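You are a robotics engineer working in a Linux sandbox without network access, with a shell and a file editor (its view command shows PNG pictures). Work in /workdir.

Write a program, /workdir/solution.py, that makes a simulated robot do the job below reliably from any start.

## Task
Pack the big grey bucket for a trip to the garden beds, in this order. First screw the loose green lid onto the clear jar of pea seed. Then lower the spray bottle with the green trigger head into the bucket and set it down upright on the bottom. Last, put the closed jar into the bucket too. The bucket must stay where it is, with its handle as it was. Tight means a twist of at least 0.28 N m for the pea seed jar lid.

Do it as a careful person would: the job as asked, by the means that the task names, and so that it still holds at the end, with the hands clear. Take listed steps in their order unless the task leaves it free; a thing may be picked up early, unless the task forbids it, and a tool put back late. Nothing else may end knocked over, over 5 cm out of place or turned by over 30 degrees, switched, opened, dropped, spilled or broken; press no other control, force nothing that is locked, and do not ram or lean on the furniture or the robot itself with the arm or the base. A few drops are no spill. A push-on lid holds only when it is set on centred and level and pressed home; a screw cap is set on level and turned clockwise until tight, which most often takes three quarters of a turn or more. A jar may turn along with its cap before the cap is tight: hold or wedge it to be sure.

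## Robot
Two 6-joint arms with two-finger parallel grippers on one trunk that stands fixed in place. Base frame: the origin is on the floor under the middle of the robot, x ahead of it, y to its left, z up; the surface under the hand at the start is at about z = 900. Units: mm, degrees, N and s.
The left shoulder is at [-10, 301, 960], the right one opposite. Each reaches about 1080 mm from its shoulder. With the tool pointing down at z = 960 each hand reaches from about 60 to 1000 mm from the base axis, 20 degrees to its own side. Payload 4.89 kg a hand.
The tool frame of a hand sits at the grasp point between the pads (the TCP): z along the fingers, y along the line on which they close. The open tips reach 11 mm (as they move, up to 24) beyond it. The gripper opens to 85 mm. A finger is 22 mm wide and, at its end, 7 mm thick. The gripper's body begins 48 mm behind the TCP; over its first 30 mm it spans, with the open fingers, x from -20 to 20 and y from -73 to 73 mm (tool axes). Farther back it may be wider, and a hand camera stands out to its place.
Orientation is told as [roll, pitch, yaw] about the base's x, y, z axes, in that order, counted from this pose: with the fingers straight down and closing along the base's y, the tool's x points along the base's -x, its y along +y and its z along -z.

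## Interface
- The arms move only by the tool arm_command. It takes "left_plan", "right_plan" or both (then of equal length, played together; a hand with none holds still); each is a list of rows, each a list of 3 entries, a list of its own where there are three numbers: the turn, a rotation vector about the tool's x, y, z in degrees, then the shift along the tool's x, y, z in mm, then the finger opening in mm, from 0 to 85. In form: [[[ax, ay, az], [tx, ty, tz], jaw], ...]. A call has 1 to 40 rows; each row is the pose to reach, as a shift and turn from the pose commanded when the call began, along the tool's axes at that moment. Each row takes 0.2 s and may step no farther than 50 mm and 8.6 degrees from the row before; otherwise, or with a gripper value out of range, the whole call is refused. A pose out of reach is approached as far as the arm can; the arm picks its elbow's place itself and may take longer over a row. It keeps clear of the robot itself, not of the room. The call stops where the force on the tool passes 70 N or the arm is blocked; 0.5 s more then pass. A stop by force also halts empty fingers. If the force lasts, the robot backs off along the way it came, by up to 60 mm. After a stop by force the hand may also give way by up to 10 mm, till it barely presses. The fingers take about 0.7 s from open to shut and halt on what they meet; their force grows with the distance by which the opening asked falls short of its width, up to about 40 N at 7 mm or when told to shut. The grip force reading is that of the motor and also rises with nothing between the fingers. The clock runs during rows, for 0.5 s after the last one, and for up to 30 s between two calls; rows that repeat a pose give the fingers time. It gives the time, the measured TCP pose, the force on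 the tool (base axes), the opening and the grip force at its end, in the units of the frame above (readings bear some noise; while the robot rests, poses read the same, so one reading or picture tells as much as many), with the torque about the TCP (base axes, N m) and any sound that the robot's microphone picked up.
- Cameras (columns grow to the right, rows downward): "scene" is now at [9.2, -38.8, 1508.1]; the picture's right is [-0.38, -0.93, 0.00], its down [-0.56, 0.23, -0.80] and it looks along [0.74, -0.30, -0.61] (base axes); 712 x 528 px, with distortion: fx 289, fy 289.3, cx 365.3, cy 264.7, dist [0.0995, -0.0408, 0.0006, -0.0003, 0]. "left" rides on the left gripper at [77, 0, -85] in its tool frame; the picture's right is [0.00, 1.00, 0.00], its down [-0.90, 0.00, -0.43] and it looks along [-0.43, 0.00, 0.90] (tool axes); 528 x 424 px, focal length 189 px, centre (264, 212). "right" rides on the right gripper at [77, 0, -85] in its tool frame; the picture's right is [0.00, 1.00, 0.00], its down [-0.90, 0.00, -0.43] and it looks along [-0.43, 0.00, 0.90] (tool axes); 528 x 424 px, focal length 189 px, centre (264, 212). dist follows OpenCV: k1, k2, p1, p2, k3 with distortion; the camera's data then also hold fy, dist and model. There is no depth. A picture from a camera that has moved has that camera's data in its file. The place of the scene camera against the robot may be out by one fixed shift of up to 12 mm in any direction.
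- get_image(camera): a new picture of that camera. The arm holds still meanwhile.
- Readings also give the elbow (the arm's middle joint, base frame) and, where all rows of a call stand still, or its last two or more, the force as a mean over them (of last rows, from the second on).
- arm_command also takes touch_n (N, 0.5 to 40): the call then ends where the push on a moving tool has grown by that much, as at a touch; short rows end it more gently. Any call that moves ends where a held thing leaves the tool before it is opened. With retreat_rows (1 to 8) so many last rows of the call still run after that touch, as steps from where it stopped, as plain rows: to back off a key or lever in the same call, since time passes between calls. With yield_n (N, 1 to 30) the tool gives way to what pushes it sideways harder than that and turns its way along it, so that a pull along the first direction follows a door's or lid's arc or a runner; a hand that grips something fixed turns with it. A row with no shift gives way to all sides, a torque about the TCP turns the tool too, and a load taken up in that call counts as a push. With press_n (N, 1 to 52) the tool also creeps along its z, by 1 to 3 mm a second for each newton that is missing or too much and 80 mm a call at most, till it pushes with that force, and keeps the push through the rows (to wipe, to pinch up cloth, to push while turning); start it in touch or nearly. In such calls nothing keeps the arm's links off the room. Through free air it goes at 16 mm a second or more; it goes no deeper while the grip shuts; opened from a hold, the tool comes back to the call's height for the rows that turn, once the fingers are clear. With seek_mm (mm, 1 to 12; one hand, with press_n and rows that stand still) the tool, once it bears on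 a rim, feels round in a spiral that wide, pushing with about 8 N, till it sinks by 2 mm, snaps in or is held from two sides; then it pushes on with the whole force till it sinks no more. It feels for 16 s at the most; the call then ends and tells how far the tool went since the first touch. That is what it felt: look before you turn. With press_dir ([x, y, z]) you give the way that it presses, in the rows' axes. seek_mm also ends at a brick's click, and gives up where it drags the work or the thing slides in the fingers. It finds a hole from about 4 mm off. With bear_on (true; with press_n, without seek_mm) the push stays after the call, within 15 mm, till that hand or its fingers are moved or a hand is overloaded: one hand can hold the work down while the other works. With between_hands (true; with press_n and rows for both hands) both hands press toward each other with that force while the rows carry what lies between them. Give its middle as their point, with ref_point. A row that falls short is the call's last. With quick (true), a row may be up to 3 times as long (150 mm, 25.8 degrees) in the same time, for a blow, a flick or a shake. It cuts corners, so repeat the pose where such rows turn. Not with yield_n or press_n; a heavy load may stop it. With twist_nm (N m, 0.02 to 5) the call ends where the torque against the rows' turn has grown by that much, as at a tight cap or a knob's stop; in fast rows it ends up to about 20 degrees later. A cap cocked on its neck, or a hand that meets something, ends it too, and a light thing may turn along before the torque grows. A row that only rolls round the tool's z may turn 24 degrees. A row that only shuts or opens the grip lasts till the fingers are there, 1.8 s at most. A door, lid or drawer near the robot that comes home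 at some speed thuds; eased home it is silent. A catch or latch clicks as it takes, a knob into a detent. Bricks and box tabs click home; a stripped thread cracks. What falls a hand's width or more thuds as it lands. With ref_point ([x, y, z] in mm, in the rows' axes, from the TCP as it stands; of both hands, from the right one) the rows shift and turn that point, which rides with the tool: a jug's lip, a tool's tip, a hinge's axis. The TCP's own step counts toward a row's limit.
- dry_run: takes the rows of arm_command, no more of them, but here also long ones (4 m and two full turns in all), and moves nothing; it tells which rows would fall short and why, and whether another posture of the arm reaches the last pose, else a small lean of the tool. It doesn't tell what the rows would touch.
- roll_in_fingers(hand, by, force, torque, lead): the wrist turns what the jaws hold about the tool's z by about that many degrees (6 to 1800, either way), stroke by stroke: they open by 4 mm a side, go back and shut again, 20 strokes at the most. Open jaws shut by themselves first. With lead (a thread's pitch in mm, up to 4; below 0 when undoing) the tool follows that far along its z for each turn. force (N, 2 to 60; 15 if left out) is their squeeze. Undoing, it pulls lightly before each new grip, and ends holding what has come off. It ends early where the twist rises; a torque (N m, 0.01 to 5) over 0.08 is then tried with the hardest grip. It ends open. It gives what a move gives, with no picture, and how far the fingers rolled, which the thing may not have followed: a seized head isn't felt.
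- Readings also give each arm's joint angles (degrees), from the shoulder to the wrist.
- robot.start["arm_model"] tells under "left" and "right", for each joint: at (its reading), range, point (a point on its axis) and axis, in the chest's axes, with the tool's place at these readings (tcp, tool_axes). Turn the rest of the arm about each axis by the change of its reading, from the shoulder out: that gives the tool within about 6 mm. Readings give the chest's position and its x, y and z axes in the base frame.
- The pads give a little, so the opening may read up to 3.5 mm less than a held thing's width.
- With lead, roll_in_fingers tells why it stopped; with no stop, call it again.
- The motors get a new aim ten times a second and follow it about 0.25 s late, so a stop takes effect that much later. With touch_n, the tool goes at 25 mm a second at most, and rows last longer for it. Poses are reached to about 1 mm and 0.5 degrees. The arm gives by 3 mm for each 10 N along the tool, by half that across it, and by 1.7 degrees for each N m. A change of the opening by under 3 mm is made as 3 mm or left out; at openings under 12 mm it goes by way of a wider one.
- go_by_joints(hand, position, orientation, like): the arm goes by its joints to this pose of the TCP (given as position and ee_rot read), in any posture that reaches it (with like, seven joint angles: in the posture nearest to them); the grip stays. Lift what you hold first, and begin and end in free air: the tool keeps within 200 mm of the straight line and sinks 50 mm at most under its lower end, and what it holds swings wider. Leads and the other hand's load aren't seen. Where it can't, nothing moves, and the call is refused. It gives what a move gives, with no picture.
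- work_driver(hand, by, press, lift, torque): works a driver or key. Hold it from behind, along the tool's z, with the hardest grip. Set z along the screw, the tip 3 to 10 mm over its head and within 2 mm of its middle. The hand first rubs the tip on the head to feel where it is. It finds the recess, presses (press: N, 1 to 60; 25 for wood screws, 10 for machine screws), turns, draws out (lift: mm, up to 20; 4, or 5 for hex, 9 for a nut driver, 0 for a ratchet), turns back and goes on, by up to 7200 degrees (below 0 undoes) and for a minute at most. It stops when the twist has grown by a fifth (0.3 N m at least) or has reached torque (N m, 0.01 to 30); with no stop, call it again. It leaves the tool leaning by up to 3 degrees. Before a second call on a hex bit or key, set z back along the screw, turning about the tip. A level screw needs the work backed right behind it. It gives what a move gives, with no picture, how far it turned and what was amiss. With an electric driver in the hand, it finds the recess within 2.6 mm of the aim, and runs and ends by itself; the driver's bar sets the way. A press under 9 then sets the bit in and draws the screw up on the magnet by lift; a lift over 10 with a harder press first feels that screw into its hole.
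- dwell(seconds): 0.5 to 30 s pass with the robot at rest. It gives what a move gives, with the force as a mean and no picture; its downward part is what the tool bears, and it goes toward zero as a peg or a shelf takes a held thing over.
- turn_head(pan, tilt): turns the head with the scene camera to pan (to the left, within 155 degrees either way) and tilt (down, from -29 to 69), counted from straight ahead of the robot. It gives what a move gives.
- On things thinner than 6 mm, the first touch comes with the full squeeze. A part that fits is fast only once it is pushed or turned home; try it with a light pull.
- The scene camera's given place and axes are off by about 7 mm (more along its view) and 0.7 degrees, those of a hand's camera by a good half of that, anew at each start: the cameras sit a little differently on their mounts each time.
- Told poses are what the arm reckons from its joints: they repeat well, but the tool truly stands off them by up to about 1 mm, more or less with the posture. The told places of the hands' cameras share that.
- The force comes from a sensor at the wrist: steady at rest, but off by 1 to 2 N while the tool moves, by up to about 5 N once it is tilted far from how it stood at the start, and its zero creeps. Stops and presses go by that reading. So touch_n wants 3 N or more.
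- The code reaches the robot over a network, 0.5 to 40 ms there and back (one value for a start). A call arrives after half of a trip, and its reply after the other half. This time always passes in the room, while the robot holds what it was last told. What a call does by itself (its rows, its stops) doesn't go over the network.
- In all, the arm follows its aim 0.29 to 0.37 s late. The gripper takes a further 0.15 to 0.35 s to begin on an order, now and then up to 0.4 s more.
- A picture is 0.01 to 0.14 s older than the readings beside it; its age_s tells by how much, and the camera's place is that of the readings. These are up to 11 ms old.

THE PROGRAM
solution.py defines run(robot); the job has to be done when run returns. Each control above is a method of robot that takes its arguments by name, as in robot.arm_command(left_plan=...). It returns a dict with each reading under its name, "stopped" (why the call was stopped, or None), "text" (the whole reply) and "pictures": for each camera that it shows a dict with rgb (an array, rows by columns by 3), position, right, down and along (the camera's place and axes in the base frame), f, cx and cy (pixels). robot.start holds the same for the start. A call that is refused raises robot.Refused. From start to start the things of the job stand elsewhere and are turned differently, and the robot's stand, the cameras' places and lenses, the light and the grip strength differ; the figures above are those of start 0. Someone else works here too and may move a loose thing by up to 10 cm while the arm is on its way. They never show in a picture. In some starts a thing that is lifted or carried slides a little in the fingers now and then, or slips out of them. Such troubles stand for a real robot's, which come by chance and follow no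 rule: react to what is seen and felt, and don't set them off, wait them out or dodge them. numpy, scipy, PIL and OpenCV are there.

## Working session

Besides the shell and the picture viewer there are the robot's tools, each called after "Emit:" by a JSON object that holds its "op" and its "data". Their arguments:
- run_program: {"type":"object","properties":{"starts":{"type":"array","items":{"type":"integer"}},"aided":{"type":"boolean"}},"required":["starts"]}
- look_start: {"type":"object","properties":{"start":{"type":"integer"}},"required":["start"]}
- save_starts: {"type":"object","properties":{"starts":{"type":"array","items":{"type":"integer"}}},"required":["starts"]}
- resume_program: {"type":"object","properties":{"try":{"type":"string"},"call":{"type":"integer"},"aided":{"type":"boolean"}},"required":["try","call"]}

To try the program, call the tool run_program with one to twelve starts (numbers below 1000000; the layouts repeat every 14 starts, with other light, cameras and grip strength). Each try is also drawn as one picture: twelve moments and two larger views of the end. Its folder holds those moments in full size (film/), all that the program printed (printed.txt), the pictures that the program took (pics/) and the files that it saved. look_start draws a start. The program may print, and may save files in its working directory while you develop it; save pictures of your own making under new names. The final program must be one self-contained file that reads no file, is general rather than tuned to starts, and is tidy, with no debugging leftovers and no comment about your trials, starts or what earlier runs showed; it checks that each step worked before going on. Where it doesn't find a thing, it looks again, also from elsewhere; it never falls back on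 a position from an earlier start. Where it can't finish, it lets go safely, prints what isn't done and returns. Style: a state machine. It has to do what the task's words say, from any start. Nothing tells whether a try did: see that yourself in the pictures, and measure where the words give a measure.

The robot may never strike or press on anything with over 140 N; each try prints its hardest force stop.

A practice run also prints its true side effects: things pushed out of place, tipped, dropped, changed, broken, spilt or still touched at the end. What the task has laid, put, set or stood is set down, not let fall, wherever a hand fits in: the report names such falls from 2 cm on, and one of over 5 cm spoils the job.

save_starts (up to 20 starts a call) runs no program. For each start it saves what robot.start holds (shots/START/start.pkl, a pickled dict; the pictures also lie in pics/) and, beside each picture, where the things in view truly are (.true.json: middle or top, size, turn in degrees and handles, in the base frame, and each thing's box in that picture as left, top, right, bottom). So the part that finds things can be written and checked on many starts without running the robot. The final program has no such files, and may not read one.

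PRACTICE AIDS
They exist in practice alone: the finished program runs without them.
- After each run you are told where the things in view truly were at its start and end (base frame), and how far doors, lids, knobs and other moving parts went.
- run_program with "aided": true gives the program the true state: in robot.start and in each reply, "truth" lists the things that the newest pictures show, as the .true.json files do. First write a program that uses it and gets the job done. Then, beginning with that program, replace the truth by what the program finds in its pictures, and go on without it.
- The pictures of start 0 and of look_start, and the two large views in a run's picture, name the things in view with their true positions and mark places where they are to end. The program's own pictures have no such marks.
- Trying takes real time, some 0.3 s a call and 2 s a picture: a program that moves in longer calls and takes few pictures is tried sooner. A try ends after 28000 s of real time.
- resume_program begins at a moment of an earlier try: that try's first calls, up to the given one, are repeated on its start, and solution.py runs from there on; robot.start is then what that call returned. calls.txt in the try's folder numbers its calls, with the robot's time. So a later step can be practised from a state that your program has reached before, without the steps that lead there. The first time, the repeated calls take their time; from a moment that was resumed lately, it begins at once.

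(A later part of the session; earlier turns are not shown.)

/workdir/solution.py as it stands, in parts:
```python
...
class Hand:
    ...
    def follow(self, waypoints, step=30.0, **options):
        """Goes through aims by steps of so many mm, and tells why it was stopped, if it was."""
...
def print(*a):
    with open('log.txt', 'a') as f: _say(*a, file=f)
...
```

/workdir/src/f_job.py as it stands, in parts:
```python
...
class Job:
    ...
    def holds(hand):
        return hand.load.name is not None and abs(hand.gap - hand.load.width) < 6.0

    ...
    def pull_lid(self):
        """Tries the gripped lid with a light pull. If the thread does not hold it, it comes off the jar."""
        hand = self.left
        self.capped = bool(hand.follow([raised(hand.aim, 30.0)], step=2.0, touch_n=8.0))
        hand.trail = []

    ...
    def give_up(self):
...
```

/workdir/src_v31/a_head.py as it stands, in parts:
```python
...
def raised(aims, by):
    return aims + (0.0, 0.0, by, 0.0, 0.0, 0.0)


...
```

```bash
cd /workdir && cat src/a_head.py src/c_room.py
```

```text
"""Pack the bucket: screw the lid onto the pea jar, stand the spray bottle in the bucket, add the jar.

The states run in this order:

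    survey -> measure -> take_lid -> hold_jar -> seat_lid -> screw_lid -> leave_jar
           -> measure -> pack_bottle -> pack_jar -> inspect

The right hand holds the jar while the left one turns the lid. A lid that is upside down, on its edge
or hemmed in is first laid ready (turn_lid_over, shift_lid), and one that already sits on the jar is
gripped there (reach_lid). A jar that has fallen over or is hemmed in is stood ready (shift_jar).
A step whose check fails leads to recover, which frees the hands and has the table surveyed anew.
A state that comes round too often leads to give_up.

Lengths are in mm and angles in degrees, in the base frame unless a name says otherwise.
"""
import copy
import itertools
import math
from collections import Counter, namedtuple

import cv2
import numpy as np
from scipy.optimize import differential_evolution, least_squares
from scipy.spatial.transform import Rotation

# ---------------------------------------------------------------------------------------------
# The things. Heights count from the surface that a thing stands on.
# ---------------------------------------------------------------------------------------------
TABLE, TABLE_EDGE = 900.0, 330.0
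TABLE_TOP = np.array([[300.0, -800.0], [1100.0, 600.0]])  # the corners of the part that is searched
NEARBY = 170.0                                           # how far from its last place a thing is looked for

LID_RADIUS, LID_HEIGHT = 28.75, 15.2
JAR_RADIUS, JAR_HEIGHT, JAR_CLOSED_HEIGHT = 34.0, 103.0, 106.8
BAND_RADIUS, BAND_HEIGHT = 27.0, 87.7                    # the green band under the jar's neck
BOTTLE_RADIUS, BOTTLE_HEIGHT = 37.0, 225.0
HEAD_MIDDLE = 212.0                                      # of the bottle's trigger head
LID_GRIP, JAR_GRIP, GLASS_GRIP, HEAD_GRIP = 23.5, 104.0, 70.0, 205.0   # where the TCP is when each is held
BUCKET_HEIGHT, BUCKET_FLOOR = 265.0, 4.0
BUCKET_FOOT_RADIUS, BUCKET_RIM_RADIUS, BUCKET_FLARE = 101.0, 136.0, 0.11

UP = np.array([0.0, 0.0, 1.0])
FINGERS_DOWN = np.diag([-1.0, 1.0, -1.0])
CAMERA_ON_TOOL = np.array([77.0, 0.0, -85.0])
LINK_RADIUS, TRUNK_RADIUS = 48.0, 140.0
ROOMY, TIGHT = 30.0, 3.0                                 # the room that is wished for, and the least that will do
STAND_OFF = 60.0                                         # how far short of a grip the hand has a last look


class Trouble(Exception):
    """A step did not work."""


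# ---------------------------------------------------------------------------------------------
# Geometry
# ---------------------------------------------------------------------------------------------
def unit(v):
    return v / np.linalg.norm(v, axis=-1, keepdims=True)


def wrap(angle):
    return (angle + 180.0) % 360.0 - 180.0


def turn(axis, angle):
    return Rotation.from_rotvec(np.multiply(axis, angle), degrees=True).as_matrix()


def toward(heading):
    return np.array([math.cos(math.radians(heading)), math.sin(math.radians(heading)), 0.0])


def heading_of(v):
    return math.degrees(math.atan2(v[1], v[0]))


def at_height(p, z):
    return np.array([p[0], p[1], z], float)


def apart(a, b):
    """Distance as seen from above."""
    return math.hypot(a[0] - b[0], a[1] - b[1])


def circle(radius, z, count=48):
    a = np.linspace(0.0, 2.0 * math.pi, count, endpoint=False)
    return np.c_[radius * np.cos(a), radius * np.sin(a), np.full(count, float(z))]


def lattice(xs, ys, zs):
    return np.stack(np.meshgrid(xs, ys, zs, indexing="ij"), -1).reshape(-1, 3).astype(float)


def rounded_box(low, high, radius):
    directions = unit(np.array([d for d in lattice(*[(-1, 0, 1)] * 3) if d.any()]))
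    corners = lattice(*zip(np.add(low, radius), np.subtract(high, radius)))
    return (corners[:, None] + radius * directions).reshape(-1, 3)


class Place(namedtuple("Place", "p R")):
    """Position and axes of a thing or a tool, or an array of them."""

    def carry(self, points):
        return points @ np.swapaxes(self.R, -1, -2) + (self.p if self.p.ndim == 1 else self.p[..., None, :])

    def local(self, points):
        return (points - self.p) @ self.R

    def then(self, inner):
        """The place of something that has the place inner in this one's frame."""
        return Place(self.p + (self.R @ inner.p[..., None])[..., 0], self.R @ inner.R)

    def inverse(self):
        return Place(-self.p @ self.R, self.R.T)

    @property
    def heading(self):
        return aim_of(self)[5]

    @property
    def tilt(self):
        return math.degrees(math.acos(np.clip(self.R[2, 2], -1.0, 1.0)))


def standing(x, y, z=TABLE, heading=0.0):
    return Place(np.array([x, y, z], float), turn(UP, heading))


# An aim is six numbers: a position, a tilt about x and y, and a heading. It places the thing in
# the hand or, if there is none, the upright counterpart of the tool.
def place_of(aims):
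    flat = np.reshape(aims, (-1, 6))
    tilts = Rotation.from_rotvec(flat[:, 3:] * (1, 1, 0), degrees=True)
    turns = tilts * Rotation.from_rotvec(flat[:, 3:] * (0, 0, 1), degrees=True)
    return Place(aims[..., :3], turns.as_matrix().reshape(aims.shape[:-1] + (3, 3)))


def aim_of(place):
    tilt = unit(np.cross(UP, place.R[:, 2]) + (1e-12, 0.0, 0.0)) * place.tilt
    return np.r_[place.p, tilt[:2], heading_of(turn(tilt, 1.0).T @ place.R[:, 0])]


def aim(p, heading, lean=0.0, bearing=None):
    """An aim whose lower end swings out by lean toward a bearing, by default toward its heading."""
    bearing = np.radians(heading if bearing is None else bearing)
    angles = np.stack(np.broadcast_arrays(lean * np.sin(bearing), -lean * np.cos(bearing), heading), -1)
    return np.concatenate(np.broadcast_arrays(np.asarray(p, float), angles), -1)


def raised(aims, by):
    return aims + (0.0, 0.0, by, 0.0, 0.0, 0.0)


def between(waypoints, counts):
    """Aims along straight legs between waypoints, so many to each leg."""
    legs = [waypoints[..., :1, :]]
    for i, count in enumerate(counts):
        shares = np.linspace(0.0, 1.0, count + 1)[1:, None]
        legs.append(waypoints[..., i:i + 1, :] * (1.0 - shares) + waypoints[..., i + 1:i + 2, :] * shares)
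    return np.concatenate(legs, -2)


# ---------------------------------------------------------------------------------------------
# Room to move. Arrays of places with any leading axes are judged at once.
# ---------------------------------------------------------------------------------------------
def balls(points, radius):
    return np.c_[points, np.full(len(points), float(radius))]


def hand_balls(opening):
    """The gripper and its camera as balls in the tool frame."""
    tip, pad = np.interp(opening, [22, 58, 75, 85], [23, 20, 15, 11]), opening / 2
    joints = np.array([[0, pad + 3, tip - 7], [0, pad + 5, tip - 32], [0, pad + 24, tip - 45], [0, 61, -80]])
    finger = between(joints, (2, 2, 4))
    fingers = [finger * (1, side, 1) + (x, 0, 0) for side in (-1, 1) for x in (-9, 9)]
    return np.r_[balls(np.concatenate(fingers), 7), balls(lattice([0], [-25, 0, 25], [-70, -90]), 22),
                 balls(lattice([0], [0], np.arange(-115, -241, -25)), 40),
                 balls(lattice([-45], [-10, 10], [-89, -101, -113]), 10), balls(lattice([50], [0], [-105]), 14),
                 balls(lattice([70, 89], [-7, 7], [-89, -100, -110]), 8)]


# A solid is a list of upright slabs with round ends: from x, to x, radius, from z, to z.
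Body = namedtuple("Body", "slabs balls")
BODIES = {
    "lid": Body([(0, 0, LID_RADIUS, 0, LID_HEIGHT)], balls(circle(LID_RADIUS - 7, 7, 12), 8)),
    "jar": Body([(0, 0, JAR_RADIUS, 0, 80), (0, 0, LID_RADIUS, 0, JAR_CLOSED_HEIGHT)],
                np.r_[balls(circle(JAR_RADIUS - 5, 5, 12), 5), balls(lattice([0], [0], [34, 55, 76]), JAR_RADIUS)]),
    "bottle": Body([(0, 0, BOTTLE_RADIUS, 0, 125), (0, 0, 27, 0, 145), (0, 0, 17, 0, 195), (36, 42, 8, 150, 205),
                    (-27, 47, 13, 190, BOTTLE_HEIGHT)],
                   np.r_[balls(circle(BOTTLE_RADIUS - 5, 5, 12), 5), balls(lattice([0], [0], [37, 60, 83, 106]), 37),
                         balls(lattice([-24, 10, 45], [0], [HEAD_MIDDLE]), 14),
                         balls(lattice([40], [0], [160, 185]), 10)]),
}


def off_slab(points, slab):
    x0, x1, radius, z0, z1 = slab
    x, y, z = np.moveaxis(points, -1, 0)
    beside = np.sqrt((x - np.clip(x, x0, x1)) ** 2 + y * y) - radius
    beyond = np.maximum(z0 - z, z - z1)
    return np.where((beside > 0) & (beyond > 0), np.sqrt(beside * beside + beyond * beyond), np.maximum(beside, beyond))


def off_bucket(points):
    """Distance to the bucket's wall and to the ring that holds its rim, spout and hanging handle."""
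    r, z = np.sqrt(points[..., 0] ** 2 + points[..., 1] ** 2), points[..., 2]
    wall = np.abs(r - BUCKET_FOOT_RADIUS + 2.0 - BUCKET_FLARE * z) - 2.0
    beside, beyond = np.maximum(np.abs(r - 142.0) - 14.0, 0.0), np.maximum(np.abs(z - BUCKET_HEIGHT + 20.0) - 20.0, 0.0)
    return np.minimum(np.where(z < BUCKET_HEIGHT, wall, np.inf), np.sqrt(beside * beside + beyond * beyond))


def off_things(things, points, radii):
    """The least distance from a set of balls to the things, given by name and place."""
    least = np.full(points.shape[:-2], np.inf)
    for name, thing in things.items():
        local = thing.local(points)
        for distance in [off_bucket(local)] if name == "bucket" else [off_slab(local, s) for s in BODIES[name].slabs]:
            least = np.minimum(least, (distance - radii).min(-1))
    return least


class Arm:
    """One arm's joints and links, worked out from the place of its tool."""

    def __init__(self, start, side):
        model = start["arm_model"][side]
        points, axes = np.add(model["point"], start["chest position"]), np.array(model["axis"])
        across = unit(axes[1])
        self.base, self.sense, self.ranges = points[0], axes[0][2], np.array(model["range"])
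        self.upper, self.lower = (np.linalg.norm(np.cross(points[j] - points[i], across)) for i, j in ((1, 3), (3, 4)))
        self.sideways = abs((points[5] - points[0]) @ across)
        self.wrist = np.linalg.norm(np.cross(points[6] - points[5], axes[6]))
        self.hand = abs((np.add(model["tcp"], start["chest position"]) - points[5]) @ axes[6])

    def bearing(self, point):
        return heading_of(point - self.base)

    def solve(self, tool, flipped):
        """The joint angles, the reach to spare, and the middles of balls that fill forearm and wrist."""
        def dot(a, b):
            return np.sum(a * b, -1)

        fingers = tool.R[..., 2]
        wrist = tool.p - self.hand * fingers
        x, y, _ = np.moveaxis(wrist - self.base, -1, 0)
        swing = np.arctan2(y, x) - np.arcsin(np.clip(self.sense * self.sideways / np.hypot(x, y), -1.0, 1.0))
        out = np.stack([np.cos(swing), np.sin(swing), 0.0 * swing], -1)
        across = np.cross(UP, out)
        link = unit(np.cross(fingers, across) + 1e-9) * (-1.0 if flipped else 1.0)
        bend = wrist - self.wrist * link
        far, high = dot(bend - self.base, out), bend[..., 2] - self.base[2]
        span = np.hypot(far, high)
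        upper, lower = self.upper, self.lower
        elbow = np.arccos(np.clip((span ** 2 - upper ** 2 - lower ** 2) / (2.0 * upper * lower), -1.0, 1.0))
        shoulder = np.arctan2(far, high) - np.arctan2(lower * np.sin(elbow), upper + lower * np.cos(elbow))
        joints = np.degrees(np.stack([
            self.sense * swing, shoulder, 0.0 * swing, elbow,
            math.pi / 2 + shoulder + elbow - np.arctan2(dot(link, out), link[..., 2]),
            np.arctan2(dot(fingers, np.cross(across, link)), self.sense * dot(fingers, across)),
            self.sense * np.arctan2(dot(tool.R[..., 1], link), -dot(tool.R[..., 0], link))], -1))
        joints[..., 4] = wrap(joints[..., 4] - self.ranges[4].mean()) + self.ranges[4].mean()
        corners = [self.base + upper * (np.sin(shoulder)[..., None] * out + np.cos(shoulder)[..., None] * UP),
                   bend - self.sense * self.sideways * across, bend, wrist]
        spare = np.minimum(upper + lower - span, np.hypot(x, y) - self.sideways - 30.0)
        return joints, spare, between(np.stack(corners, -2), (7, 3, 2))

    def room(self, tool, things, opening, flipped=False):
        """For each place along paths of the tool: how far, in mm or its like, the arm is from any trouble."""
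        joints, spare, links = self.solve(tool, flipped)
        joints = np.unwrap(joints, period=360.0, axis=-2)
        leeway = np.minimum(joints - self.ranges[:, 0], self.ranges[:, 1] - joints)[..., [0, 1, 3, 4, 6]].min(-1)
        leeway = np.minimum(leeway, 70.0 - np.abs(np.abs(joints[..., 5]) - 90.0))
        hand = hand_balls(opening)
        points = np.concatenate([tool.carry(hand[:, :3]), links], -2)
        radii = np.r_[hand[:, 3], np.full(links.shape[-2], LINK_RADIUS)]
        over_table = np.where(points[..., 0] > TABLE_EDGE - radii, points[..., 2] - radii - TABLE, np.inf).min(-1)
        off_trunk = (np.hypot(points[..., 0], points[..., 1]) - radii).min(-1) - TRUNK_RADIUS
        off_all = off_things(things, points, radii)
        return np.min([1.5 * (spare - 8.0), 3.0 * leeway, 3.0 * over_table, off_trunk, off_all], 0)
```

```bash
cd /workdir && cat src/b_vision.py
```

```text
# ---------------------------------------------------------------------------------------------
# Seeing. A shape is a list of convex parts, each given by its corners in the thing's own frame.
# ---------------------------------------------------------------------------------------------
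LID_SHAPE = [np.r_[circle(LID_RADIUS, 0.0), circle(LID_RADIUS, LID_HEIGHT - 1.0),
                   circle(LID_RADIUS - 1.0, LID_HEIGHT)]]
CAPPED_SHAPE = [np.r_[LID_SHAPE[0] + (JAR_CLOSED_HEIGHT - LID_HEIGHT) * UP, circle(BAND_RADIUS, BAND_HEIGHT - 1.0)]]
BAND_SHAPE = [circle(BAND_RADIUS, BAND_HEIGHT)]
HEAD_SHAPE = [rounded_box((-33.6, -11.6, 204.6), (44.1, 11.6, BOTTLE_HEIGHT), 3.6),
              rounded_box((-35.2, -9.6, 190.7), (13.9, 9.6, 210.0), 3.6)]
BUCKET_SHAPE = [np.r_[circle(BUCKET_FOOT_RADIUS, 2.0, 72), circle(BUCKET_RIM_RADIUS - 8.0, BUCKET_HEIGHT - 20.0, 72)],
                np.r_[circle(BUCKET_RIM_RADIUS, BUCKET_HEIGHT - 8.0, 72), circle(BUCKET_RIM_RADIUS, BUCKET_HEIGHT, 72)]]

# How freely a fit may shift along x, y, z and turn about them.
SLIDING, SLIDING_AND_TURNING = (30, 30, 0, 0, 0, 0), (30, 30, 0, 0, 0, 30)
BETWEEN_PADS, BETWEEN_PADS_AND_TIPPING = (15, 1, 15, 0, 0, 0), (15, 1, 15, 0, 5, 0)

Edges = namedtuple("Edges", "points pixels normals")    # model points and where they were seen
Sighting = namedtuple("Sighting", "place support view edges")


class Camera:
    """What is known of one camera: its white level and how it sits off its told place."""

    def __init__(self, picture):
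        self.offset = np.zeros(6)
        self.white = np.ones(3)
        view = View(picture, self)
        pixels = view.project(lattice(range(380, 680, 10), range(-350, 350, 10), [TABLE]))
        wood = view.sample(view.rgb, pixels[view.shows(pixels)])
        level = np.median(wood.mean(1))
        wood = wood[wood.mean(1) > 0.75 * level]
        unclipped = wood[wood.max(1) < 250.0]
        cast = np.median(unclipped / unclipped.mean(1, keepdims=True), 0) if len(unclipped) > 30 else 1.0
        self.white = self.white * cast * level


class View:
    """One picture, with colours counted from the white of the table."""

    def __init__(self, picture, camera):
        self.camera = camera
        self.told = Place(np.asarray(picture["position"], float),
                          np.column_stack([picture[axis] for axis in ("right", "down", "along")]))
        self.focal = np.array([picture["f"], picture.get("fy", picture["f"])])
        self.centre = np.array([picture["cx"], picture["cy"]]) - 0.5
        self.distortion = np.asarray(picture.get("dist", np.zeros(5)), float)
        self.rgb = (picture["rgb"] / camera.white).astype(np.float32)
        self.smooth = cv2.GaussianBlur(self.rgb, (0, 0), 0.7)
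        red, green, blue = cv2.split(self.smooth)
        self.excess = green - np.maximum(red, blue)
        self.green = self.excess / (green + 0.1)

    def eye(self, offset=None):
        offset = self.camera.offset if offset is None else offset
        return Place(self.told.carry(offset[:3]), self.told.R @ turn(offset[3:], 1.0))

    def project(self, points, offset=None):
        local = self.eye(offset).local(points)
        x, y = (local[..., i] / np.maximum(local[..., 2], 1.0) for i in (0, 1))
        k1, k2, p1, p2, k3 = self.distortion
        r2 = np.minimum(x * x + y * y, 2.5)
        gain = 1.0 + r2 * (k1 + r2 * (k2 + r2 * k3))
        bent = np.stack([x * gain + 2 * p1 * x * y + p2 * (r2 + 2 * x * x),
                         y * gain + 2 * p2 * x * y + p1 * (r2 + 2 * y * y)], -1)
        return bent * self.focal + self.centre

    def on_level(self, pixel, z):
        """The point at height z that a pixel shows, or None."""
        flat = np.reshape((np.asarray(pixel, float) - self.centre) / self.focal, (1, 1, 2))
        eye = self.eye()
        ray = eye.R @ np.append(cv2.undistortPoints(flat, np.eye(3), self.distortion).ravel(), 1.0)
        return eye.p + ray * (z - eye.p[2]) / ray[2] if ray[2] * (z - eye.p[2]) > 0 else None

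    def shows(self, pixels):
        rows, columns = self.green.shape
        return np.all((pixels > 2) & (pixels < (columns - 3, rows - 3)), -1)

    @staticmethod
    def sample(image, pixels):
        """Bilinear values of an image at any array of pixel positions."""
        flat = np.clip(pixels.reshape(-1, 2), -1e4, 1e4).astype(np.float32)
        padded = np.resize(flat, (len(flat) // 512 + 1, 512, 2))
        values = cv2.remap(image, padded, None, cv2.INTER_LINEAR, borderMode=cv2.BORDER_REPLICATE)
        return values.reshape((-1,) + image.shape[2:])[:len(flat)].reshape(pixels.shape[:-1] + image.shape[2:])

    def outline(self, shape, place):
        """Points round the silhouette of a shape, with their pixels and outward normals."""
        hulls = []
        for part in shape:
            pixels = self.project(place.carry(part)).astype(np.float32)
            order = cv2.convexHull(pixels, returnPoints=False).ravel()
            hulls.append((part[order], pixels[order]))
        found = []
        for corners, pixels in hulls:
            sides = np.roll(pixels, -1, 0) - pixels
            ends = np.r_[0.0, np.cumsum(np.linalg.norm(sides, axis=1))]
            along = np.linspace(0.0, ends[-1], int(np.clip(ends[-1] / 1.5, 24, 160)), endpoint=False)
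            i = np.searchsorted(ends, along, "right") - 1
            share = (along - ends[i]) / np.maximum(ends[i + 1] - ends[i], 1e-9)
            points = corners[i] + share[:, None] * (np.roll(corners, -1, 0)[i] - corners[i])
            normals = unit(np.c_[sides[i, 1], -sides[i, 0]] + 1e-9)
            seen = self.project(place.carry(points))
            free = [all(other is pixels or cv2.pointPolygonTest(other, tuple(q), False) < 0 for _, other in hulls)
                    for q in seen + 1.5 * normals]
            found.append((points[free], seen[free], normals[free]))
        return Edges(*map(np.concatenate, zip(*found)))

    def green_edges(self, outline, reach):
        """Where, within reach of an outline, green gives way to something else."""
        steps = np.arange(-reach - 2.0, reach + 2.01, 0.25)
        probes = outline.pixels[:, None] + steps[:, None] * outline.normals[:, None]
        green = self.sample(self.green, probes)
        fall = np.minimum(green[:, :-10], 0.25) - np.maximum(green[:, 10:], 0.0)
        rough = np.argmax(fall - 0.003 * np.abs(steps[5:-5]), 1)
        colour = self.sample(self.smooth, probes)
        change = np.linalg.norm(colour[:, 7:-3] - colour[:, 3:-7], axis=2)
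        weights = change ** 4 * (np.abs(np.arange(change.shape[1]) - rough[:, None]) <= 7) + 1e-12
        shift = weights @ steps[5:-5] / weights.sum(1)
        good = (fall[np.arange(len(rough)), rough] > 0.055) & self.shows(outline.pixels)
        pixels = outline.pixels + shift[:, None] * outline.normals
        return Edges(outline.points[good], pixels[good], outline.normals[good])

    def green_lines(self, outline, reach):
        """Where, within reach of an outline, a thin green line runs."""
        steps = np.arange(-reach - 4.0, reach + 4.01, 0.25)
        probes = outline.pixels[:, None] + steps[:, None] * outline.normals[:, None]
        excess = np.maximum(self.sample(self.excess, probes), 0.0)
        ridge = excess[:, 14:-14] - (excess[:, :-28] + excess[:, 28:]) / 2
        height = ridge.max(1)
        weights = np.maximum(ridge - 0.5 * height[:, None], 0.0) + 1e-12
        weights *= np.abs(np.arange(ridge.shape[1]) - ridge.argmax(1)[:, None]) <= 10
        shift = weights @ steps[14:-14] / weights.sum(1)
        good = (height > 0.016) & self.shows(outline.pixels)
        pixels = outline.pixels + shift[:, None] * outline.normals
        return Edges(outline.points[good], pixels[good], outline.normals[good])

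    def plain_edges(self, outline, reach):
        """Where, within reach of an outline, a plain grey surface ends."""
        steps = np.arange(-reach - 2.0, reach + 2.01, 0.25)
        colour = self.sample(self.smooth, outline.pixels[:, None] + steps[:, None] * outline.normals[:, None])
        inner, outer = colour[:, 2:-10], colour[:, 10:-2]
        change = np.linalg.norm(outer - inner, axis=2) * (np.ptp(inner, axis=2) < 0.12)
        change *= np.exp(-0.5 * (steps[6:-6] / reach) ** 2)
        peak = change.argmax(1)
        weights = change ** 4 * (np.abs(np.arange(change.shape[1]) - peak[:, None]) <= 5) + 1e-12
        shift = weights @ steps[6:-6] / weights.sum(1)
        good = (change.max(1) > 0.06) & self.shows(outline.pixels)
        pixels = outline.pixels + shift[:, None] * outline.normals
        return Edges(outline.points[good], pixels[good], outline.normals[good])

    def misfit(self, edges, place, offset=None):
        return np.sum((self.project(place.carry(edges.points), offset) - edges.pixels) * edges.normals, 1)

    def adjust(self, edges, guess, freedom, slack):
        """Shifts and turns a place to fit edges; freedom is the leeway of its x, y, z and three turns."""
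        free = np.flatnonzero(freedom)

        def moved(numbers):
            change = np.zeros(6)
            change[free] = numbers * np.take(freedom, free)
            return Place(guess.p + change[:3], turn(change[3:], 1.0) @ guess.R)

        fit = least_squares(lambda v: np.r_[self.misfit(edges, moved(v)), 0.5 * v],
                            np.zeros(len(free)), loss="cauchy", f_scale=slack, max_nfev=25)
        return moved(fit.x)

    def fit(self, shape, guess, freedom, trace, reaches=(6.0, 4.0, 2.0, 2.0)):
        """Lays a shape over its picture, which trace finds near an outline."""
        place, loose = guess, np.maximum(freedom, (0, 0, 5 if guess.tilt < 45.0 else 0, 0, 0, 0))
        for reach in reaches:
            outline = self.outline(shape, place)
            edges = trace(outline, reach)
            if len(edges.points) < 10:
                return Sighting(guess, 0.0, self, edges)
            place = self.adjust(edges, place, loose, reach / 4.0)
        close = np.abs(self.misfit(edges, place)) < 1.0
        edges = Edges(*(column[close] for column in edges))
        rise = place.p[2] - guess.p[2]
        if not freedom[2]:
            eye = self.eye().p
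            if abs(rise) > 8.0 + 0.1 * abs(eye[2] - guess.p[2]):
                return Sighting(guess, 0.0, self, edges)
            place = self.adjust(edges, Place(place.p - rise * UP, place.R), freedom, 4.0)
        return Sighting(place, close.sum() / len(outline.points), self, edges)

    def green_patches(self):
        """The pixels of each solid green patch."""
        patches = []
        for least in (0.06, 0.13):                       # a sheen takes away much of the green
            mask = cv2.morphologyEx((self.green > least).astype(np.uint8), cv2.MORPH_OPEN, np.ones((3, 3), np.uint8))
            count, labels, stats, _ = cv2.connectedComponentsWithStats(mask)
            patches += [np.argwhere(labels == i)[:, ::-1].astype(float)
                        for i in range(1, count) if stats[i, cv2.CC_STAT_AREA] >= 30]
        return patches

    def silhouette(self, shape, place):
        drawn = np.zeros(self.green.shape, np.uint8)
        for part in shape:
            pixels = np.clip(self.project(place.carry(part)), -2000, 2000)
            cv2.fillConvexPoly(drawn, cv2.convexHull(np.round(pixels * 8).astype(np.int32)), 1, shift=3)
        return drawn

    def overlap(self, patch, shape, place):
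        """Intersection over union of a patch and the silhouette of a shape."""
        drawn = self.silhouette(shape, place)
        shared = drawn[patch[:, 1].astype(int), patch[:, 0].astype(int)].sum()
        return shared / (len(patch) + drawn.sum() - shared)

    def without(self, shape, place):
        """This view with the green of a known thing taken out, so that it is not taken for another."""
        view = copy.copy(self)
        view.green = self.green * (1 - cv2.dilate(self.silhouette(shape, place), np.ones((7, 7), np.uint8)))
        return view


def region(near):
    """The lower and upper x, y to search: the table, or the part of it near a point."""
    if near is None:
        return TABLE_TOP
    return np.clip(near[:2] + np.array([[-NEARBY], [NEARBY]]), *TABLE_TOP)


def within(point, bounds):
    return point is not None and np.all((bounds[0] < point[:2]) & (point[:2] < bounds[1]))


def best_sighting(sightings, least):
    best = max(sightings, key=lambda s: s.support, default=None)
    return best if best and best.support >= least else None


def on_side(point, height, heading):
    """The place of a round thing that lies with its top toward a heading, from a point so high up on its axis."""
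    return place_of(aim(point - height * toward(heading), heading, -90.0))


def sight_discs(view, bounds, floor, heading, shape, radius):
    """Sightings of the green disc of a thing of some radius, which may stand or lie on its side."""
    height, sightings = (shape[0][:, 2].min() + shape[0][:, 2].max()) / 2.0, []
    for patch in view.green_patches():
        upright, fallen = (view.on_level(patch.mean(0), floor + z) for z in (height, radius))
        if within(upright, bounds):
            guess = standing(*upright[:2], floor, heading)
            overlap = view.overlap(patch, shape, guess)
            if overlap > 0.5:
                sightings.append(view.fit(shape, guess, SLIDING, view.green_edges))
            guess = max((on_side(fallen, height, heading + by) for by in range(-75, 91, 15)),
                        key=lambda place: view.overlap(patch, shape, place))
            if view.overlap(patch, shape, guess) > max(0.6, overlap + 0.05):
                sightings.append(view.fit(shape, guess, SLIDING_AND_TURNING, view.green_edges))
    return sightings


def find_lid(view, bounds, floor, heading=0.0):
    """The lid, lying level or standing on its edge."""
    return best_sighting(sight_discs(view, bounds, floor, heading, LID_SHAPE, LID_RADIUS), 0.6)


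def is_hollow(lid):
    """Whether a sighting of the level lid shows its inside, which is shaded near the wall."""
    def greens(radii):
        rings = np.array([circle(radius, LID_HEIGHT) for radius in radii])
        return lid.view.sample(lid.view.smooth, lid.view.project(lid.place.carry(rings)))[..., 1]

    return np.median(greens(range(21, 25)).min(0)) < 0.88 * np.median(greens(range(4, 10)))


def find_bottle(view, bounds, floor, heading=None):
    """The upright spray bottle, known by its head. Its x axis points to the nozzle, whose side may be known."""
    sightings = []
    for patch in view.green_patches():
        middle = view.on_level(patch.mean(0), floor + HEAD_MIDDLE)
        if not within(middle, bounds):
            continue
        guesses = [standing(*(middle - 2.0 * toward(h))[:2], floor, h) for h in range(0, 360, 10)]
        overlaps = [view.overlap(patch, HEAD_SHAPE, guess) for guess in guesses]
        if max(overlaps) > 0.45:
            first = int(np.argmax(overlaps))
            ways = [view.fit(HEAD_SHAPE, guess, SLIDING_AND_TURNING, view.green_edges)
                    for guess in (guesses[first], guesses[first - 18])
                    if heading is None or abs(wrap(guess.heading - heading)) < 91.0]
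            sightings.append(max(ways, key=lambda s: s.support + nozzle_evidence(view, s.place)))
    return best_sighting(sightings, 0.5)


def nozzle_evidence(view, bottle):
    """How plain and white the picture is where the nozzle should be."""
    colours = view.sample(view.rgb, view.project(bottle.carry(lattice([49, 52, 55], [-4, 0, 4], [212, 217, 222]))))
    return float(np.median(np.minimum(colours.min(1), 1.0)))


def find_open_jar(view, bounds, floor, heading=0.0):
    """The open jar, known by the green band round its neck."""
    step = 1.5
    xs, ys = (np.arange(low, high, step) for low, high in bounds.T)
    pixels = view.project(lattice(xs, ys, [floor + BAND_HEIGHT]))
    plan = (np.clip(view.sample(view.green, pixels), 0.0, 0.2) * view.shows(pixels)).reshape(len(xs), len(ys))
    plan = cv2.morphologyEx(plan, cv2.MORPH_TOPHAT, cv2.getStructuringElement(cv2.MORPH_ELLIPSE, (13, 13)))
    radius = np.hypot(*np.mgrid[-26:27, -26:27]) * step
    band, beside = np.abs(radius - BAND_RADIUS) < 1.6, (np.abs(radius - 34.0) < 2.5) | (np.abs(radius - 19.5) < 2.5)
    score = cv2.filter2D(plan, -1, (band / band.sum() - beside / beside.sum()).astype(np.float32))
    peaks = np.argwhere((score > 0.012) & (score == cv2.dilate(score, np.ones((31, 31), np.uint8))))
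    guesses = [standing(xs[i], ys[j], floor, heading) for i, j in peaks]
    return best_sighting([view.fit(BAND_SHAPE, guess, SLIDING, view.green_lines, (3, 2, 2)) for guess in guesses], 0.5)


def find_closed_jar(view, bounds, floor, heading=0.0):
    """The jar, upright or fallen, known by the lid on it. Near its last place a cocked or shiny lid will do."""
    sightings = []
    for sighting in sight_discs(view, bounds, floor, heading, CAPPED_SHAPE, JAR_RADIUS):
        place, height = sighting.place, (BAND_HEIGHT - 1.0 + JAR_CLOSED_HEIGHT) / 2.0
        if place.tilt < 45.0:
            sightings.append(sighting)
        else:
            ways = place, on_side(place.carry(height * UP), height, place.heading + 180.0)
            evidence = [glass_evidence(view, way) for way in ways]
            if max(evidence) > 0.02:
                sightings.append(sighting._replace(place=ways[np.argmax(evidence)]))
    return best_sighting(sightings, 0.6 if bounds is TABLE_TOP else 0.35)


def glass_evidence(view, jar):
    """How green the picture is where the jar's tinted glass, its peas and its cream label should be."""
    pixels = view.project(jar.carry(lattice([0], range(-24, 25, 6), range(6, 67, 6))))
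    return float(np.mean(view.sample(view.smooth, pixels) @ (-0.5, 1.0, -0.5) * view.shows(pixels)))


def bucket_scores(view, centres, blur):
    """For each centre, how much the picture has a bucket's edges there and plain grey between them."""
    smooth = cv2.GaussianBlur(view.rgb, (0, 0), blur)
    slopes = np.dstack([cv2.Sobel(smooth.mean(2), -1, *order, scale=blur / 3.0) for order in ((1, 0), (0, 1))])
    rough = cv2.blur(np.abs(view.smooth - cv2.GaussianBlur(view.smooth, (0, 0), 2.0)).mean(2), (5, 5))
    plain = (np.ptp(smooth, axis=2) < 0.12) & (rough < 0.02) & (smooth.mean(2) < 0.92)

    def radius(height):
        return BUCKET_FOOT_RADIUS + BUCKET_FLARE * height

    def wall(bearings, heights, radii):
        return centres[:, None] + np.stack(np.broadcast_arrays(
            radii * np.cos(bearings), radii * np.sin(bearings), heights), -1)

    to_eye = view.eye().p - centres
    facing = np.arctan2(to_eye[:, 1:2], to_eye[:, :1])
    grazing = np.arccos(np.minimum(radius(to_eye[:, 2:]) / np.hypot(to_eye[:, :1], to_eye[:, 1:2]), 1.0))
    heights, full = np.linspace(10.0, 230.0, 9), np.linspace(-math.pi, math.pi, 41)
    curves = [wall(facing + full, BUCKET_HEIGHT, BUCKET_RIM_RADIUS),
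              wall(facing + grazing * np.linspace(-1.0, 1.0, 9), 2.0, BUCKET_FOOT_RADIUS),
              wall(facing + grazing, heights, radius(heights)), wall(facing - grazing, heights, radius(heights))]
    responses = []
    for curve in curves:
        pixels = view.project(curve)
        middles, along = (pixels[:, 1:] + pixels[:, :-1]) / 2, unit(np.diff(pixels, axis=1) + 1e-6)
        slope = view.sample(slopes, middles)
        across = np.abs(slope[..., 0] * along[..., 1] - slope[..., 1] * along[..., 0])
        responses.append(np.clip(across - 2.0 * np.abs(np.sum(slope * along, -1)), -0.05, 0.15) * view.shows(middles))
    inside = view.project(np.concatenate([wall(facing + full[::4], z, 0.75 * radius(z)) for z in (30, 140, 250)], 1))
    filled = (view.sample(plain.astype(np.float32), inside) * view.shows(inside)).mean(1)
    return np.concatenate(responses, 1).mean(1) / 0.15 + 0.5 * filled


def find_bucket(view, bounds, floor, heading=0.0):
    """The upright bucket, known by its outline."""
    step = 10.0 if bounds is TABLE_TOP else 5.0
    centres = lattice(*(np.arange(low, high, step) for low, high in bounds.T), [floor])
    centre = centres[np.argmax(bucket_scores(view, centres, 2.0))]
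    centres = centre + lattice(*[np.arange(-12.0, 13.0, 2.0)] * 2, [0.0])
    scores = bucket_scores(view, centres, 1.2)
    if scores.max() < 0.65:
        return None
    guess = standing(*centres[np.argmax(scores)], heading)
    return best_sighting([view.fit(BUCKET_SHAPE, guess, SLIDING, view.plain_edges, (4.0, 3.0, 2.0))], 0.45)


def find_in_hand(view, tool, grip, shape, freedom):
    """The grip on a held shape as the hand's camera sees it; the thing may have slid between the pads."""
    view = copy.copy(view)
    view.told = tool.inverse().then(view.told)
    held = grip.inverse()
    shape, down = [held.carry(part) for part in shape], -UP @ tool.R * (1, 0, 1)
    kept = view.fit(shape, standing(0, 0, 0), freedom, view.green_edges, (3, 2, 2))
    slid = max((view.fit(shape, standing(*down * by), freedom, view.green_edges, (10, 6, 3, 2, 2))
                for by in (0, 12, 24, 36)), key=lambda s: s.support)
    best = slid if slid.support > kept.support + 0.1 else kept
    return best_sighting([best._replace(place=best.place.then(held).inverse())], 0.35)


def calibrate(camera, sightings):
    """Finds how a hand's camera sits from sightings of one thing. Gives its place, or None if it did not keep it."""
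    spread = np.array([3.0, 3.0, 3.0, 0.35, 0.35, 0.35])

    def misfits(numbers):
        offset, place = numbers[:6], standing(*numbers[6:], sightings[-1].place.p[2])
        return np.concatenate([offset / spread] + [
            s.view.misfit(s.edges, place, offset) * 12.0 / math.sqrt(len(s.edges.points)) for s in sightings])

    camera.offset = least_squares(misfits, np.r_[camera.offset, sightings[-1].place.p[:2]]).x[:6]
    places = [s.view.adjust(s.edges, s.place, SLIDING, 4.0) for s in sightings]
    if max(apart(place.p, places[-1].p) for place in places) > 2.5:
        camera.offset = np.zeros(6)
        return None
    return places[-1]
```

```bash
cd /workdir && cat src/d_plan.py src/e_hand.py; cat dev/build.sh
```

```text
# ---------------------------------------------------------------------------------------------
# Planning. A grip is the place of the tool in the frame of what it holds.
# ---------------------------------------------------------------------------------------------
Plan = namedtuple("Plan", "room path load")


class Load(namedtuple("Load", "name grip shape width approach release")):
    """A thing in a grip, with what the hand's camera sees of it and the openings on it, before and after."""

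    def by(self, grip):
        return self._replace(grip=grip)


def grip_at(height, heading=0.0, lean=0.0):
    """The grip on a thing's axis with the fingers leaning along its x."""
    return place_of(aim((0.0, 0.0, height), heading, lean, 0.0)).then(Place(np.zeros(3), FINGERS_DOWN))


def corner_grip(lean):
    """The grip on the lid with leaning fingers, whose lowest corners are just above its lower face."""
    axes = grip_at(0.0, 0.0, lean).R
    return Place(2.5 * UP - axes @ (math.copysign(11.0, lean), 0.0, 20.0), axes)


def glass_grip(lean, camera, heading):
    """The grip on the jar's glass, with the fingers leaning from its axis toward a heading in its frame."""
    return standing(0.0, 0.0, 0.0, heading).then(grip_at(GLASS_GRIP, camera, lean)).then(Place(-5.0 * UP, np.eye(3)))


NO_LOAD = Load(None, grip_at(0.0), None, 0.0, 85.0, 85.0)
LID = Load("lid", grip_at(LID_GRIP), LID_SHAPE, 57.0, 78.0, 72.0)
JAR = Load("jar", grip_at(JAR_GRIP), CAPPED_SHAPE, 57.0, 78.0, 68.0)
GLASS = Load("jar", glass_grip(45.0, 0.0, 0.0), None, 2.0 * JAR_RADIUS, 85.0, 85.0)
BOTTLE = Load("bottle", grip_at(HEAD_GRIP), HEAD_SHAPE, 24.0, 60.0, 42.0)


def short_of(tool, by):
    """The aim of an empty hand so far back from a place of the tool."""
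    return aim_of(Place(tool.p - by * tool.R[:, 2], tool.R @ FINGERS_DOWN))


def other_than(things, *names):
    return {name: place for name, place in things.items() if name not in names}


def room_for_load(aims, load, things):
    spheres = BODIES[load.name].balls
    return off_things(other_than(things, load.name), place_of(aims).carry(spheres[:, :3]), spheres[:, 3])


def room_along(arm, aims, load, things, opening, flipped=False):
    """The room that arm and load have at each aim of one or more paths."""
    room = arm.room(place_of(aims).then(load.grip), other_than(things, load.name), opening, flipped)
    return np.minimum(room, room_for_load(aims, load, things)) if load.name else room


def roomiest(judge, bounds):
    """The numbers within bounds for which judge, given many sets at once, finds the most room."""
    def cramp(numbers):
        room, cost = judge(numbers)
        least = room.min(-1)
        return cost - least + 3.0 * np.log(np.exp((least[:, None] - room) / 3.0).sum(-1))

    found = differential_evolution(cramp, bounds, maxiter=45, popsize=10, tol=0.0, seed=0, polish=False,
                                   recombination=0.9, vectorized=True, updating="deferred")
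    return found.x[:, None]


LOWERING_BOUNDS = [(30, 58), (-270, 270), (-270, 270), (-80, 80), (-80, 80), (0.5, 4), (0, 35), (0.5, 3)]


def lowering(arm, bucket, numbers):
    """Paths from above the rim to the bucket's floor. They end straight down, but may begin tilted to spare reach."""
    radius, direction, heading, entry_x, entry_y, slide_rate, tilt, tilt_rate = numbers[:, :, None]
    high = np.linspace(1.0, 0.0, 13)
    free = np.maximum(1.2 * high - 0.2, 0.0)
    spot_x, spot_y = radius * np.cos(np.radians(direction)), radius * np.sin(np.radians(direction))
    foot = np.stack(np.broadcast_arrays(spot_x + (entry_x - spot_x) * free ** slide_rate,
                                        spot_y + (entry_y - spot_y) * free ** slide_rate,
                                        BUCKET_FLOOR + high * (BUCKET_HEIGHT + 22.0 + 0.6 * tilt)), -1)
    return aim(bucket.p + foot, heading, tilt * free ** tilt_rate, arm.bearing(bucket.p))


def judge_lowering(arm, load, things, numbers, lead_in=None):
    """The room along each lowering, and what else speaks against it."""
    path = lowering(arm, things["bucket"], numbers)
    if lead_in is not None:
        path = np.concatenate([lead_in, path], 1)
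    room = room_along(arm, path, load, things, load.release)
    radius, direction, heading, tilt = numbers[[0, 1, 2, 6]]
    if load.name == "jar":
        return room, 0.03 * tilt
    left_for_jar = np.interp(np.abs(wrap(heading - direction)), [0, 60, 120, 180], [10, 16, 11, 1]) + (radius - 48) / 2
    return np.c_[room, left_for_jar], 0.2 * tilt


def plan_lowering(arm, load, things, like=None):
    """The best way into the bucket for a gripped load, if asked with a heading like a given one."""
    headings = (-270, 270) if like is None else (like - 20, like + 20)
    best = roomiest(lambda numbers: judge_lowering(arm, load, things, numbers),
                    LOWERING_BOUNDS[:2] + [headings] + LOWERING_BOUNDS[3:])
    return Plan(judge_lowering(arm, load, things, best)[0].min(), lowering(arm, things["bucket"], best)[0], load)


def plan_head_grip(arm, things, side, camera):
    """The best lean for a grip on the bottle's head from behind (side 0) or from the nozzle (side 180)."""
    bottle = aim_of(things["bottle"])
    ahead = bottle[5] + wrap(arm.bearing(things["bucket"].p) + side - bottle[5])

    def load_for(lean):
        return BOTTLE.by(grip_at(HEAD_GRIP, camera, -lean if side else lean))

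    def judge(numbers):
        load = load_for(numbers[-1][:, None])
        fingers = things["bottle"].then(load.grip).R[:, 0, :, 2]
        before = aim(bottle[:3] - STAND_OFF * fingers, bottle[5])
        turned = aim(at_height(0.25 * arm.base + 0.75 * bottle[:3], TABLE + 100.0), numbers[2])
        lead_in = np.broadcast_arrays(before, bottle, raised(bottle, 50.0), turned)
        return judge_lowering(arm, load, things, numbers[:-1], between(np.stack(lead_in, 1), (1, 1, 3)))

    leans = (10, 33) if side else (10, 39)               # more would bring the palm onto the head
    best = roomiest(judge, LOWERING_BOUNDS[:2] + [(ahead - 75, ahead + 75)] + LOWERING_BOUNDS[3:] + [leans])
    room, cost = judge(best)
    return Plan(room.min() - cost[0], lowering(arm, things["bucket"], best[:-1])[0], load_for(best[-1, 0]))


def plan_travel(arm, start, goal, load, things, opening, flipped):
    """The shortest roomy route between two aims: straight, or up, across and down."""
    routes, pulls = [], (0.0, 0.15, 0.3, -0.3)           # toward the shoulder, as shares of the distance
    for heading in start[5] + wrap(goal[5] - start[5]) + np.array([0.0, -360.0, 360.0]):
        end = np.r_[goal[:5], heading]
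        routes.append([start, start, end, end])
        for level, *pull in itertools.product((0, 1050, 1130, 1200, 1270, 1340), pulls, pulls):
            over = np.array([start, end])
            over[:, :2] += np.c_[pull] * (arm.base[:2] - over[:, :2])
            over[:, 2] = np.maximum(over[:, 2], level or over[:, 2].max())
            routes.append([start, over[0], over[1], end])
    routes = np.array(routes)
    aims = between(routes, (8, 24, 8))
    room = room_along(arm, aims, load, things, opening, flipped)
    steps = np.linalg.norm(np.diff(aims, axis=1, prepend=aims[:, :1]) * (1, 1, 1, 3, 3, 2), axis=2)
    gone = np.cumsum(steps, 1)
    near_ends = np.minimum(room[0, 0] + 0.1 * gone, room[:, -1].max() + 0.1 * (gone[:, -1:] - gone))
    cost = gone[:, -1] + 50.0 * (np.minimum(near_ends, ROOMY) - room).max(1)
    if load.name:                                        # a load keeps well over other things and off the table's edge
        low = np.maximum(TIGHT - room_for_load(raised(aims, -ROOMY), load, things), 0.0)
        near_edge = np.maximum(TABLE_EDGE + 200.0 - aims[..., 0], 0.0)
        cost += np.sum(steps * (0.5 * low + 0.02 * near_edge), 1)
    best = np.argmin(cost)
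    cramped_start = max(2.0 * TIGHT - room[0, 0], 0.0)
    return Plan(room[best].min() + cramped_start, routes[best], load)


# ---------------------------------------------------------------------------------------------
# Moving
# ---------------------------------------------------------------------------------------------
PARKED = {"left": aim((400.0, 420.0, 1330.0), 0.0), "right": aim((400.0, -450.0, 1330.0), 0.0)}
LEVEL_LEAN = 87.0                                        # of a hand that holds the jar from the side
WRIST_TURNED = aim((540.0, -330.0, 1350.0), 205.0, LEVEL_LEAN, 25.0)


def camera_at(point, *angles):
    """The aim of an empty hand that brings its camera to a point."""
    return aim(point - place_of(aim(point, *angles)).R @ FINGERS_DOWN @ CAMERA_ON_TOOL, *angles)


def vantage(target, heading, lean, distance):
    """The aim of an empty hand whose camera sees a target from a distance, clear of the fingers."""
    sight = turn(UP, heading) @ turn((0, 1, 0), -lean - 15.0) @ -UP
    return camera_at(target - distance * sight, heading, lean)


class Hand:
    """One arm with its gripper and camera. Both hands share the readings and the places of the things."""

    def __init__(self, robot, side, readings, things):
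        self.robot, self.side, self.readings, self.things = robot, side, readings, things
        self.arm, self.camera = Arm(robot.start, side), Camera(robot.start["pictures"][side])
        self.load, self.flipped, self.opening = NO_LOAD, False, 85.0
        self.trail = []                                  # the way by which the tool went into close quarters

    def reading(self, name):
        return np.asarray(self.readings[f"{self.side}_{name}"], float)

    @property
    def tool(self):
        axes = Rotation.from_euler("xyz", self.reading("ee_rot"), degrees=True).as_matrix() @ FINGERS_DOWN
        return Place(self.reading("position"), axes)

    @property
    def aim(self):
        return aim_of(self.tool.then(self.load.grip.inverse()))

    @property
    def gap(self):
        return float(self.reading("finger_gap"))

    def room(self, aims, load=None, flipped=None):
        return room_along(self.arm, np.asarray(aims), load or self.load, self.things, max(self.gap, self.opening),
                          self.flipped if flipped is None else flipped)

    def room_to_take(self, load, place):
        """The room, up to what is wished for, to reach for a thing and to lift it from under the bucket's rim."""
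        tool = place.then(load.grip)
        shifts = np.array([-STAND_OFF * tool.R[:, 2], -30.0 * tool.R[:, 2], 10.0 * UP, STAND_OFF * UP])
        tools = Place(tool.p + shifts, np.array([tool.R] * len(shifts)))
        for_arm = self.arm.room(tools, other_than(self.things, load.name), max(self.gap, self.opening), self.flipped)
        for_load = room_for_load(raised(aim_of(place), STAND_OFF), load, {"bucket": self.things["bucket"]})
        return min(for_arm.min(), for_load, ROOMY)

    def look(self):
        reply = self.robot.get_image(camera=self.side)
        self.readings.update(reply)
        return View(reply["pictures"][self.side], self.camera)

    def command(self, turns, shifts, **options):
        """Plays rows and tells why they were stopped, if they were."""
        rows = [[list(map(float, w)), list(map(float, d)), self.opening] for w, d in zip(turns, shifts)]
        self.readings.update(self.robot.arm_command(**{f"{self.side}_plan": rows}, **options))
        return self.readings["stopped"]

    def keep_still(self, **options):
        return self.command(np.zeros((3, 3)), np.zeros((3, 3)), **options)

    def set_fingers(self, opening):
        self.opening = float(opening)
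        self.keep_still()

    def follow(self, waypoints, step=30.0, **options):
        """Goes through aims by steps of so many mm, and tells why it was stopped, if it was."""
        here, waypoints = self.aim, np.array(waypoints, float)
        waypoints[:, 5] -= 360.0 * round((waypoints[0, 5] - here[5]) / 360.0)
        waypoints = np.r_[[here], waypoints]
        legs = np.diff(waypoints, axis=0)
        turns = np.linalg.norm(legs[:, 3:5], axis=1) + np.abs(legs[:, 5])
        shifts = np.linalg.norm(legs[:, :3], axis=1) + np.radians(turns) * np.linalg.norm(self.load.grip.p)
        counts = np.ceil(np.maximum(shifts / step, turns / 5.0) + 1e-6).astype(int)
        tools = place_of(between(waypoints, counts)).then(self.load.grip)
        for first in range(1, len(tools.p), 28):
            rows = np.minimum(np.arange(first, min(first + 28, len(tools.p) + 1)), len(tools.p) - 1)
            relative = self.tool.inverse().then(Place(tools.p[rows], tools.R[rows]))
            stopped = self.command(Rotation.from_matrix(relative.R).as_rotvec(degrees=True), relative.p, **options)
            if not stopped and np.linalg.norm(self.tool.p - tools.p[rows[-1]]) > 8.0:
                stopped = "it fell short of its path"
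            if stopped:
                break
        reached = np.argmin(np.linalg.norm(tools.p - self.tool.p, axis=1))
        self.trail += [Place(tools.p[i], tools.R[i]) for i in np.r_[0, np.cumsum(counts)] if i < reached] + [self.tool]
        return stopped

    def move(self, *waypoints, **options):
        stopped = self.follow(waypoints, **options)
        if stopped:
            raise Trouble(f"the {self.side} arm was stopped: {stopped}")

    def withdraw(self):
        """Goes back along the trail, which is shifted as far as the tool has been since."""
        if self.trail:
            shift, held = self.tool.then(self.trail[-1].inverse()), self.load.grip.inverse()
            way = np.array([aim_of(shift.then(place).then(held)) for place in reversed(self.trail)])
            way[:, 5] = np.unwrap(way[:, 5], period=360.0)
            self.go(way, 12.0)

    def legs_to(self, *goals):
        """The legs of a route round the things to the first of the goals that has room, else to the roomiest."""
        plans = []
        for goal in goals:
            if self.room([goal])[0] > TIGHT:
                plans.append(plan_travel(self.arm, self.aim, goal, self.load, self.things,
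                                         max(self.gap, self.opening), self.flipped))
                if plans[-1].room > ROOMY / 2:
                    break
        plan = max(plans, key=lambda p: p.room, default=None)
        if plan is None or plan.room < TIGHT:
            raise Trouble(f"the {self.side} arm has no clear way to go")
        return [leg for leg in zip(plan.path, plan.path[1:]) if np.abs(leg[1] - leg[0]).max() > 0.01]

    def go(self, way, step=None):
        """Moves for good: the way is not to be retraced."""
        try:
            self.move(*way, step=step or (25.0 if self.load.name else 40.0))
        finally:
            self.trail = []

    def travel(self, *goals):
        for leg in self.legs_to(*goals):
            self.go(leg)

    def change_posture(self, goal, flipped):
        """Turns the wrist over, high above the table."""
        tool = place_of(goal).then(NO_LOAD.grip)
        angles = Rotation.from_matrix(tool.R @ FINGERS_DOWN).as_euler("xyz", degrees=True)
        self.readings.update(self.robot.go_by_joints(
            hand=self.side, position=tool.p.tolist(), orientation=angles.tolist(),
            like=self.arm.solve(tool, flipped)[0].tolist()))
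        self.flipped = bool(self.reading("joint angles")[5] < 0.0)
        if self.flipped != flipped:
            raise Trouble(f"the {self.side} wrist did not turn over")

    def park(self):
        if self.flipped:
            self.travel(WRIST_TURNED)
            self.change_posture(PARKED[self.side], False)
        elif np.abs(self.aim - PARKED[self.side]).max() > 5.0:
            self.travel(PARKED[self.side])
#!/bin/bash
cd /workdir
python3 - "$@" <<'PY'
import sys, glob, re, ast
parts = [open(p).read().strip('\n') for p in sorted(glob.glob('src/*.py'))]
text = '\n\n\n'.join(parts) + '\n'
if sys.argv[1:2] == ['dev']:
    text += ''.join(open(p).read() for p in ['dev/tail.py'] + sys.argv[2:])
else:
    text = ''.join(l for l in text.splitlines(True) if not l.lstrip().startswith('NOTE('))
ast.parse(text)
open('solution.py', 'w').write(text)
print(len(text.splitlines()), 'lines; longest', max(map(len, text.splitlines())))
PY
```

```bash
cd /workdir && python3 - <<'E'
p='src/f_job.py'
s=open(p).read()
old="""        self.capped = bool(hand.follow([raised(hand.aim, 30.0)], step=2.0, touch_n=8.0))
"""
new="""        self.capped = bool(hand.follow([raised(hand.aim, 30.0)], step=2.0, touch_n=8.0)) and self.holds(hand)
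"""
assert old in s
open(p,'w').write(s.replace(old,new))
p='src/a_head.py'
s=open(p).read()
old="""gripped there (reach_lid). A jar that has fallen over or is hemmed in is stood ready (shift_jar).
A step whose check fails leads to recover, which frees the hands and has the table surveyed anew.
A state that comes round too often leads to give_up.
"""
new="""gripped and tried there (reach_lid). A jar that has fallen over or is hemmed in is stood ready
(shift_jar). A step whose check fails leads to recover, which frees the hands and has the table
surveyed anew. A state that comes round too often leads to give_up.
"""
assert old in s
open(p,'w').write(s.replace(old,new))
E
cp -r src src_v39
dev/both.sh 0 1 2>&1 | tail -8
dev/build.sh
grep -n "NOTE\|truth\|open(\|pickle\|print(" solution.py
python3 - <<'E'
import ast,re,collections
src=open('/workdir/solution.py').read()
t=ast.parse(src)
names=collections.Counter(re.findall(r'[A-Za-z_][A-Za-z_0-9]*',src))
defs=set()
for n in ast.walk(t):
    if isinstance(n,(ast.FunctionDef,ast.ClassDef)): defs.add(n.name)
    if isinstance(n,ast.Name) and isinstance(n.ctx,ast.Store): defs.add(n.id)
    if isinstance(n,ast.alias): defs.add(n.asname or n.name)
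print([d for d in defs if names[d]<2])
# unused locals / args
for f in ast.walk(t):
    if isinstance(f,ast.FunctionDef):
        st={n.id for n in ast.walk(f) if isinstance(n,ast.Name) and isinstance(n.ctx,ast.Store)}|{a.arg for a in f.args.args}
        ld={n.id for n in ast.walk(f) if isinstance(n,ast.Name) and isinstance(n.ctx,ast.Load)}
        if st-ld-{'_','self'}: print(f.name, st-ld-{'_','self'})
E
```

```text
12 0  calls 142 cpu 11 [[13.9], ['right', 14.8]] 
1 0  calls 136 cpu 13 [[11.4], ['left', 14.6]] 
3 0  calls 152 cpu 12 [[14.0], ['right', 14.7]] 
5 0  calls 146 cpu 11 [[13.9], ['right', 14.2]] 
7 0  calls 144 cpu 12 [[12.1], ['right', 14.5]] 
9 0  calls 146 cpu 11 [[13.6], ['right', 14.2]] 
11 0  calls 144 cpu 13 [[13.8], ['right', 14.9]] 
13 0  calls 136 cpu 11 [[13.8], ['right', 14.1]] 
1529 lines; longest 120
1496:        print("Done: the lid is tight, and the bottle and the jar stand in the bucket.")
1511:                print(f"give_up: {trouble}")
1514:        print("Not done: " + ", ".join(step for step, done in steps.items() if not done))
1524:                print(f"{state.__name__}: {trouble}")
['JAR_HEIGHT']
```

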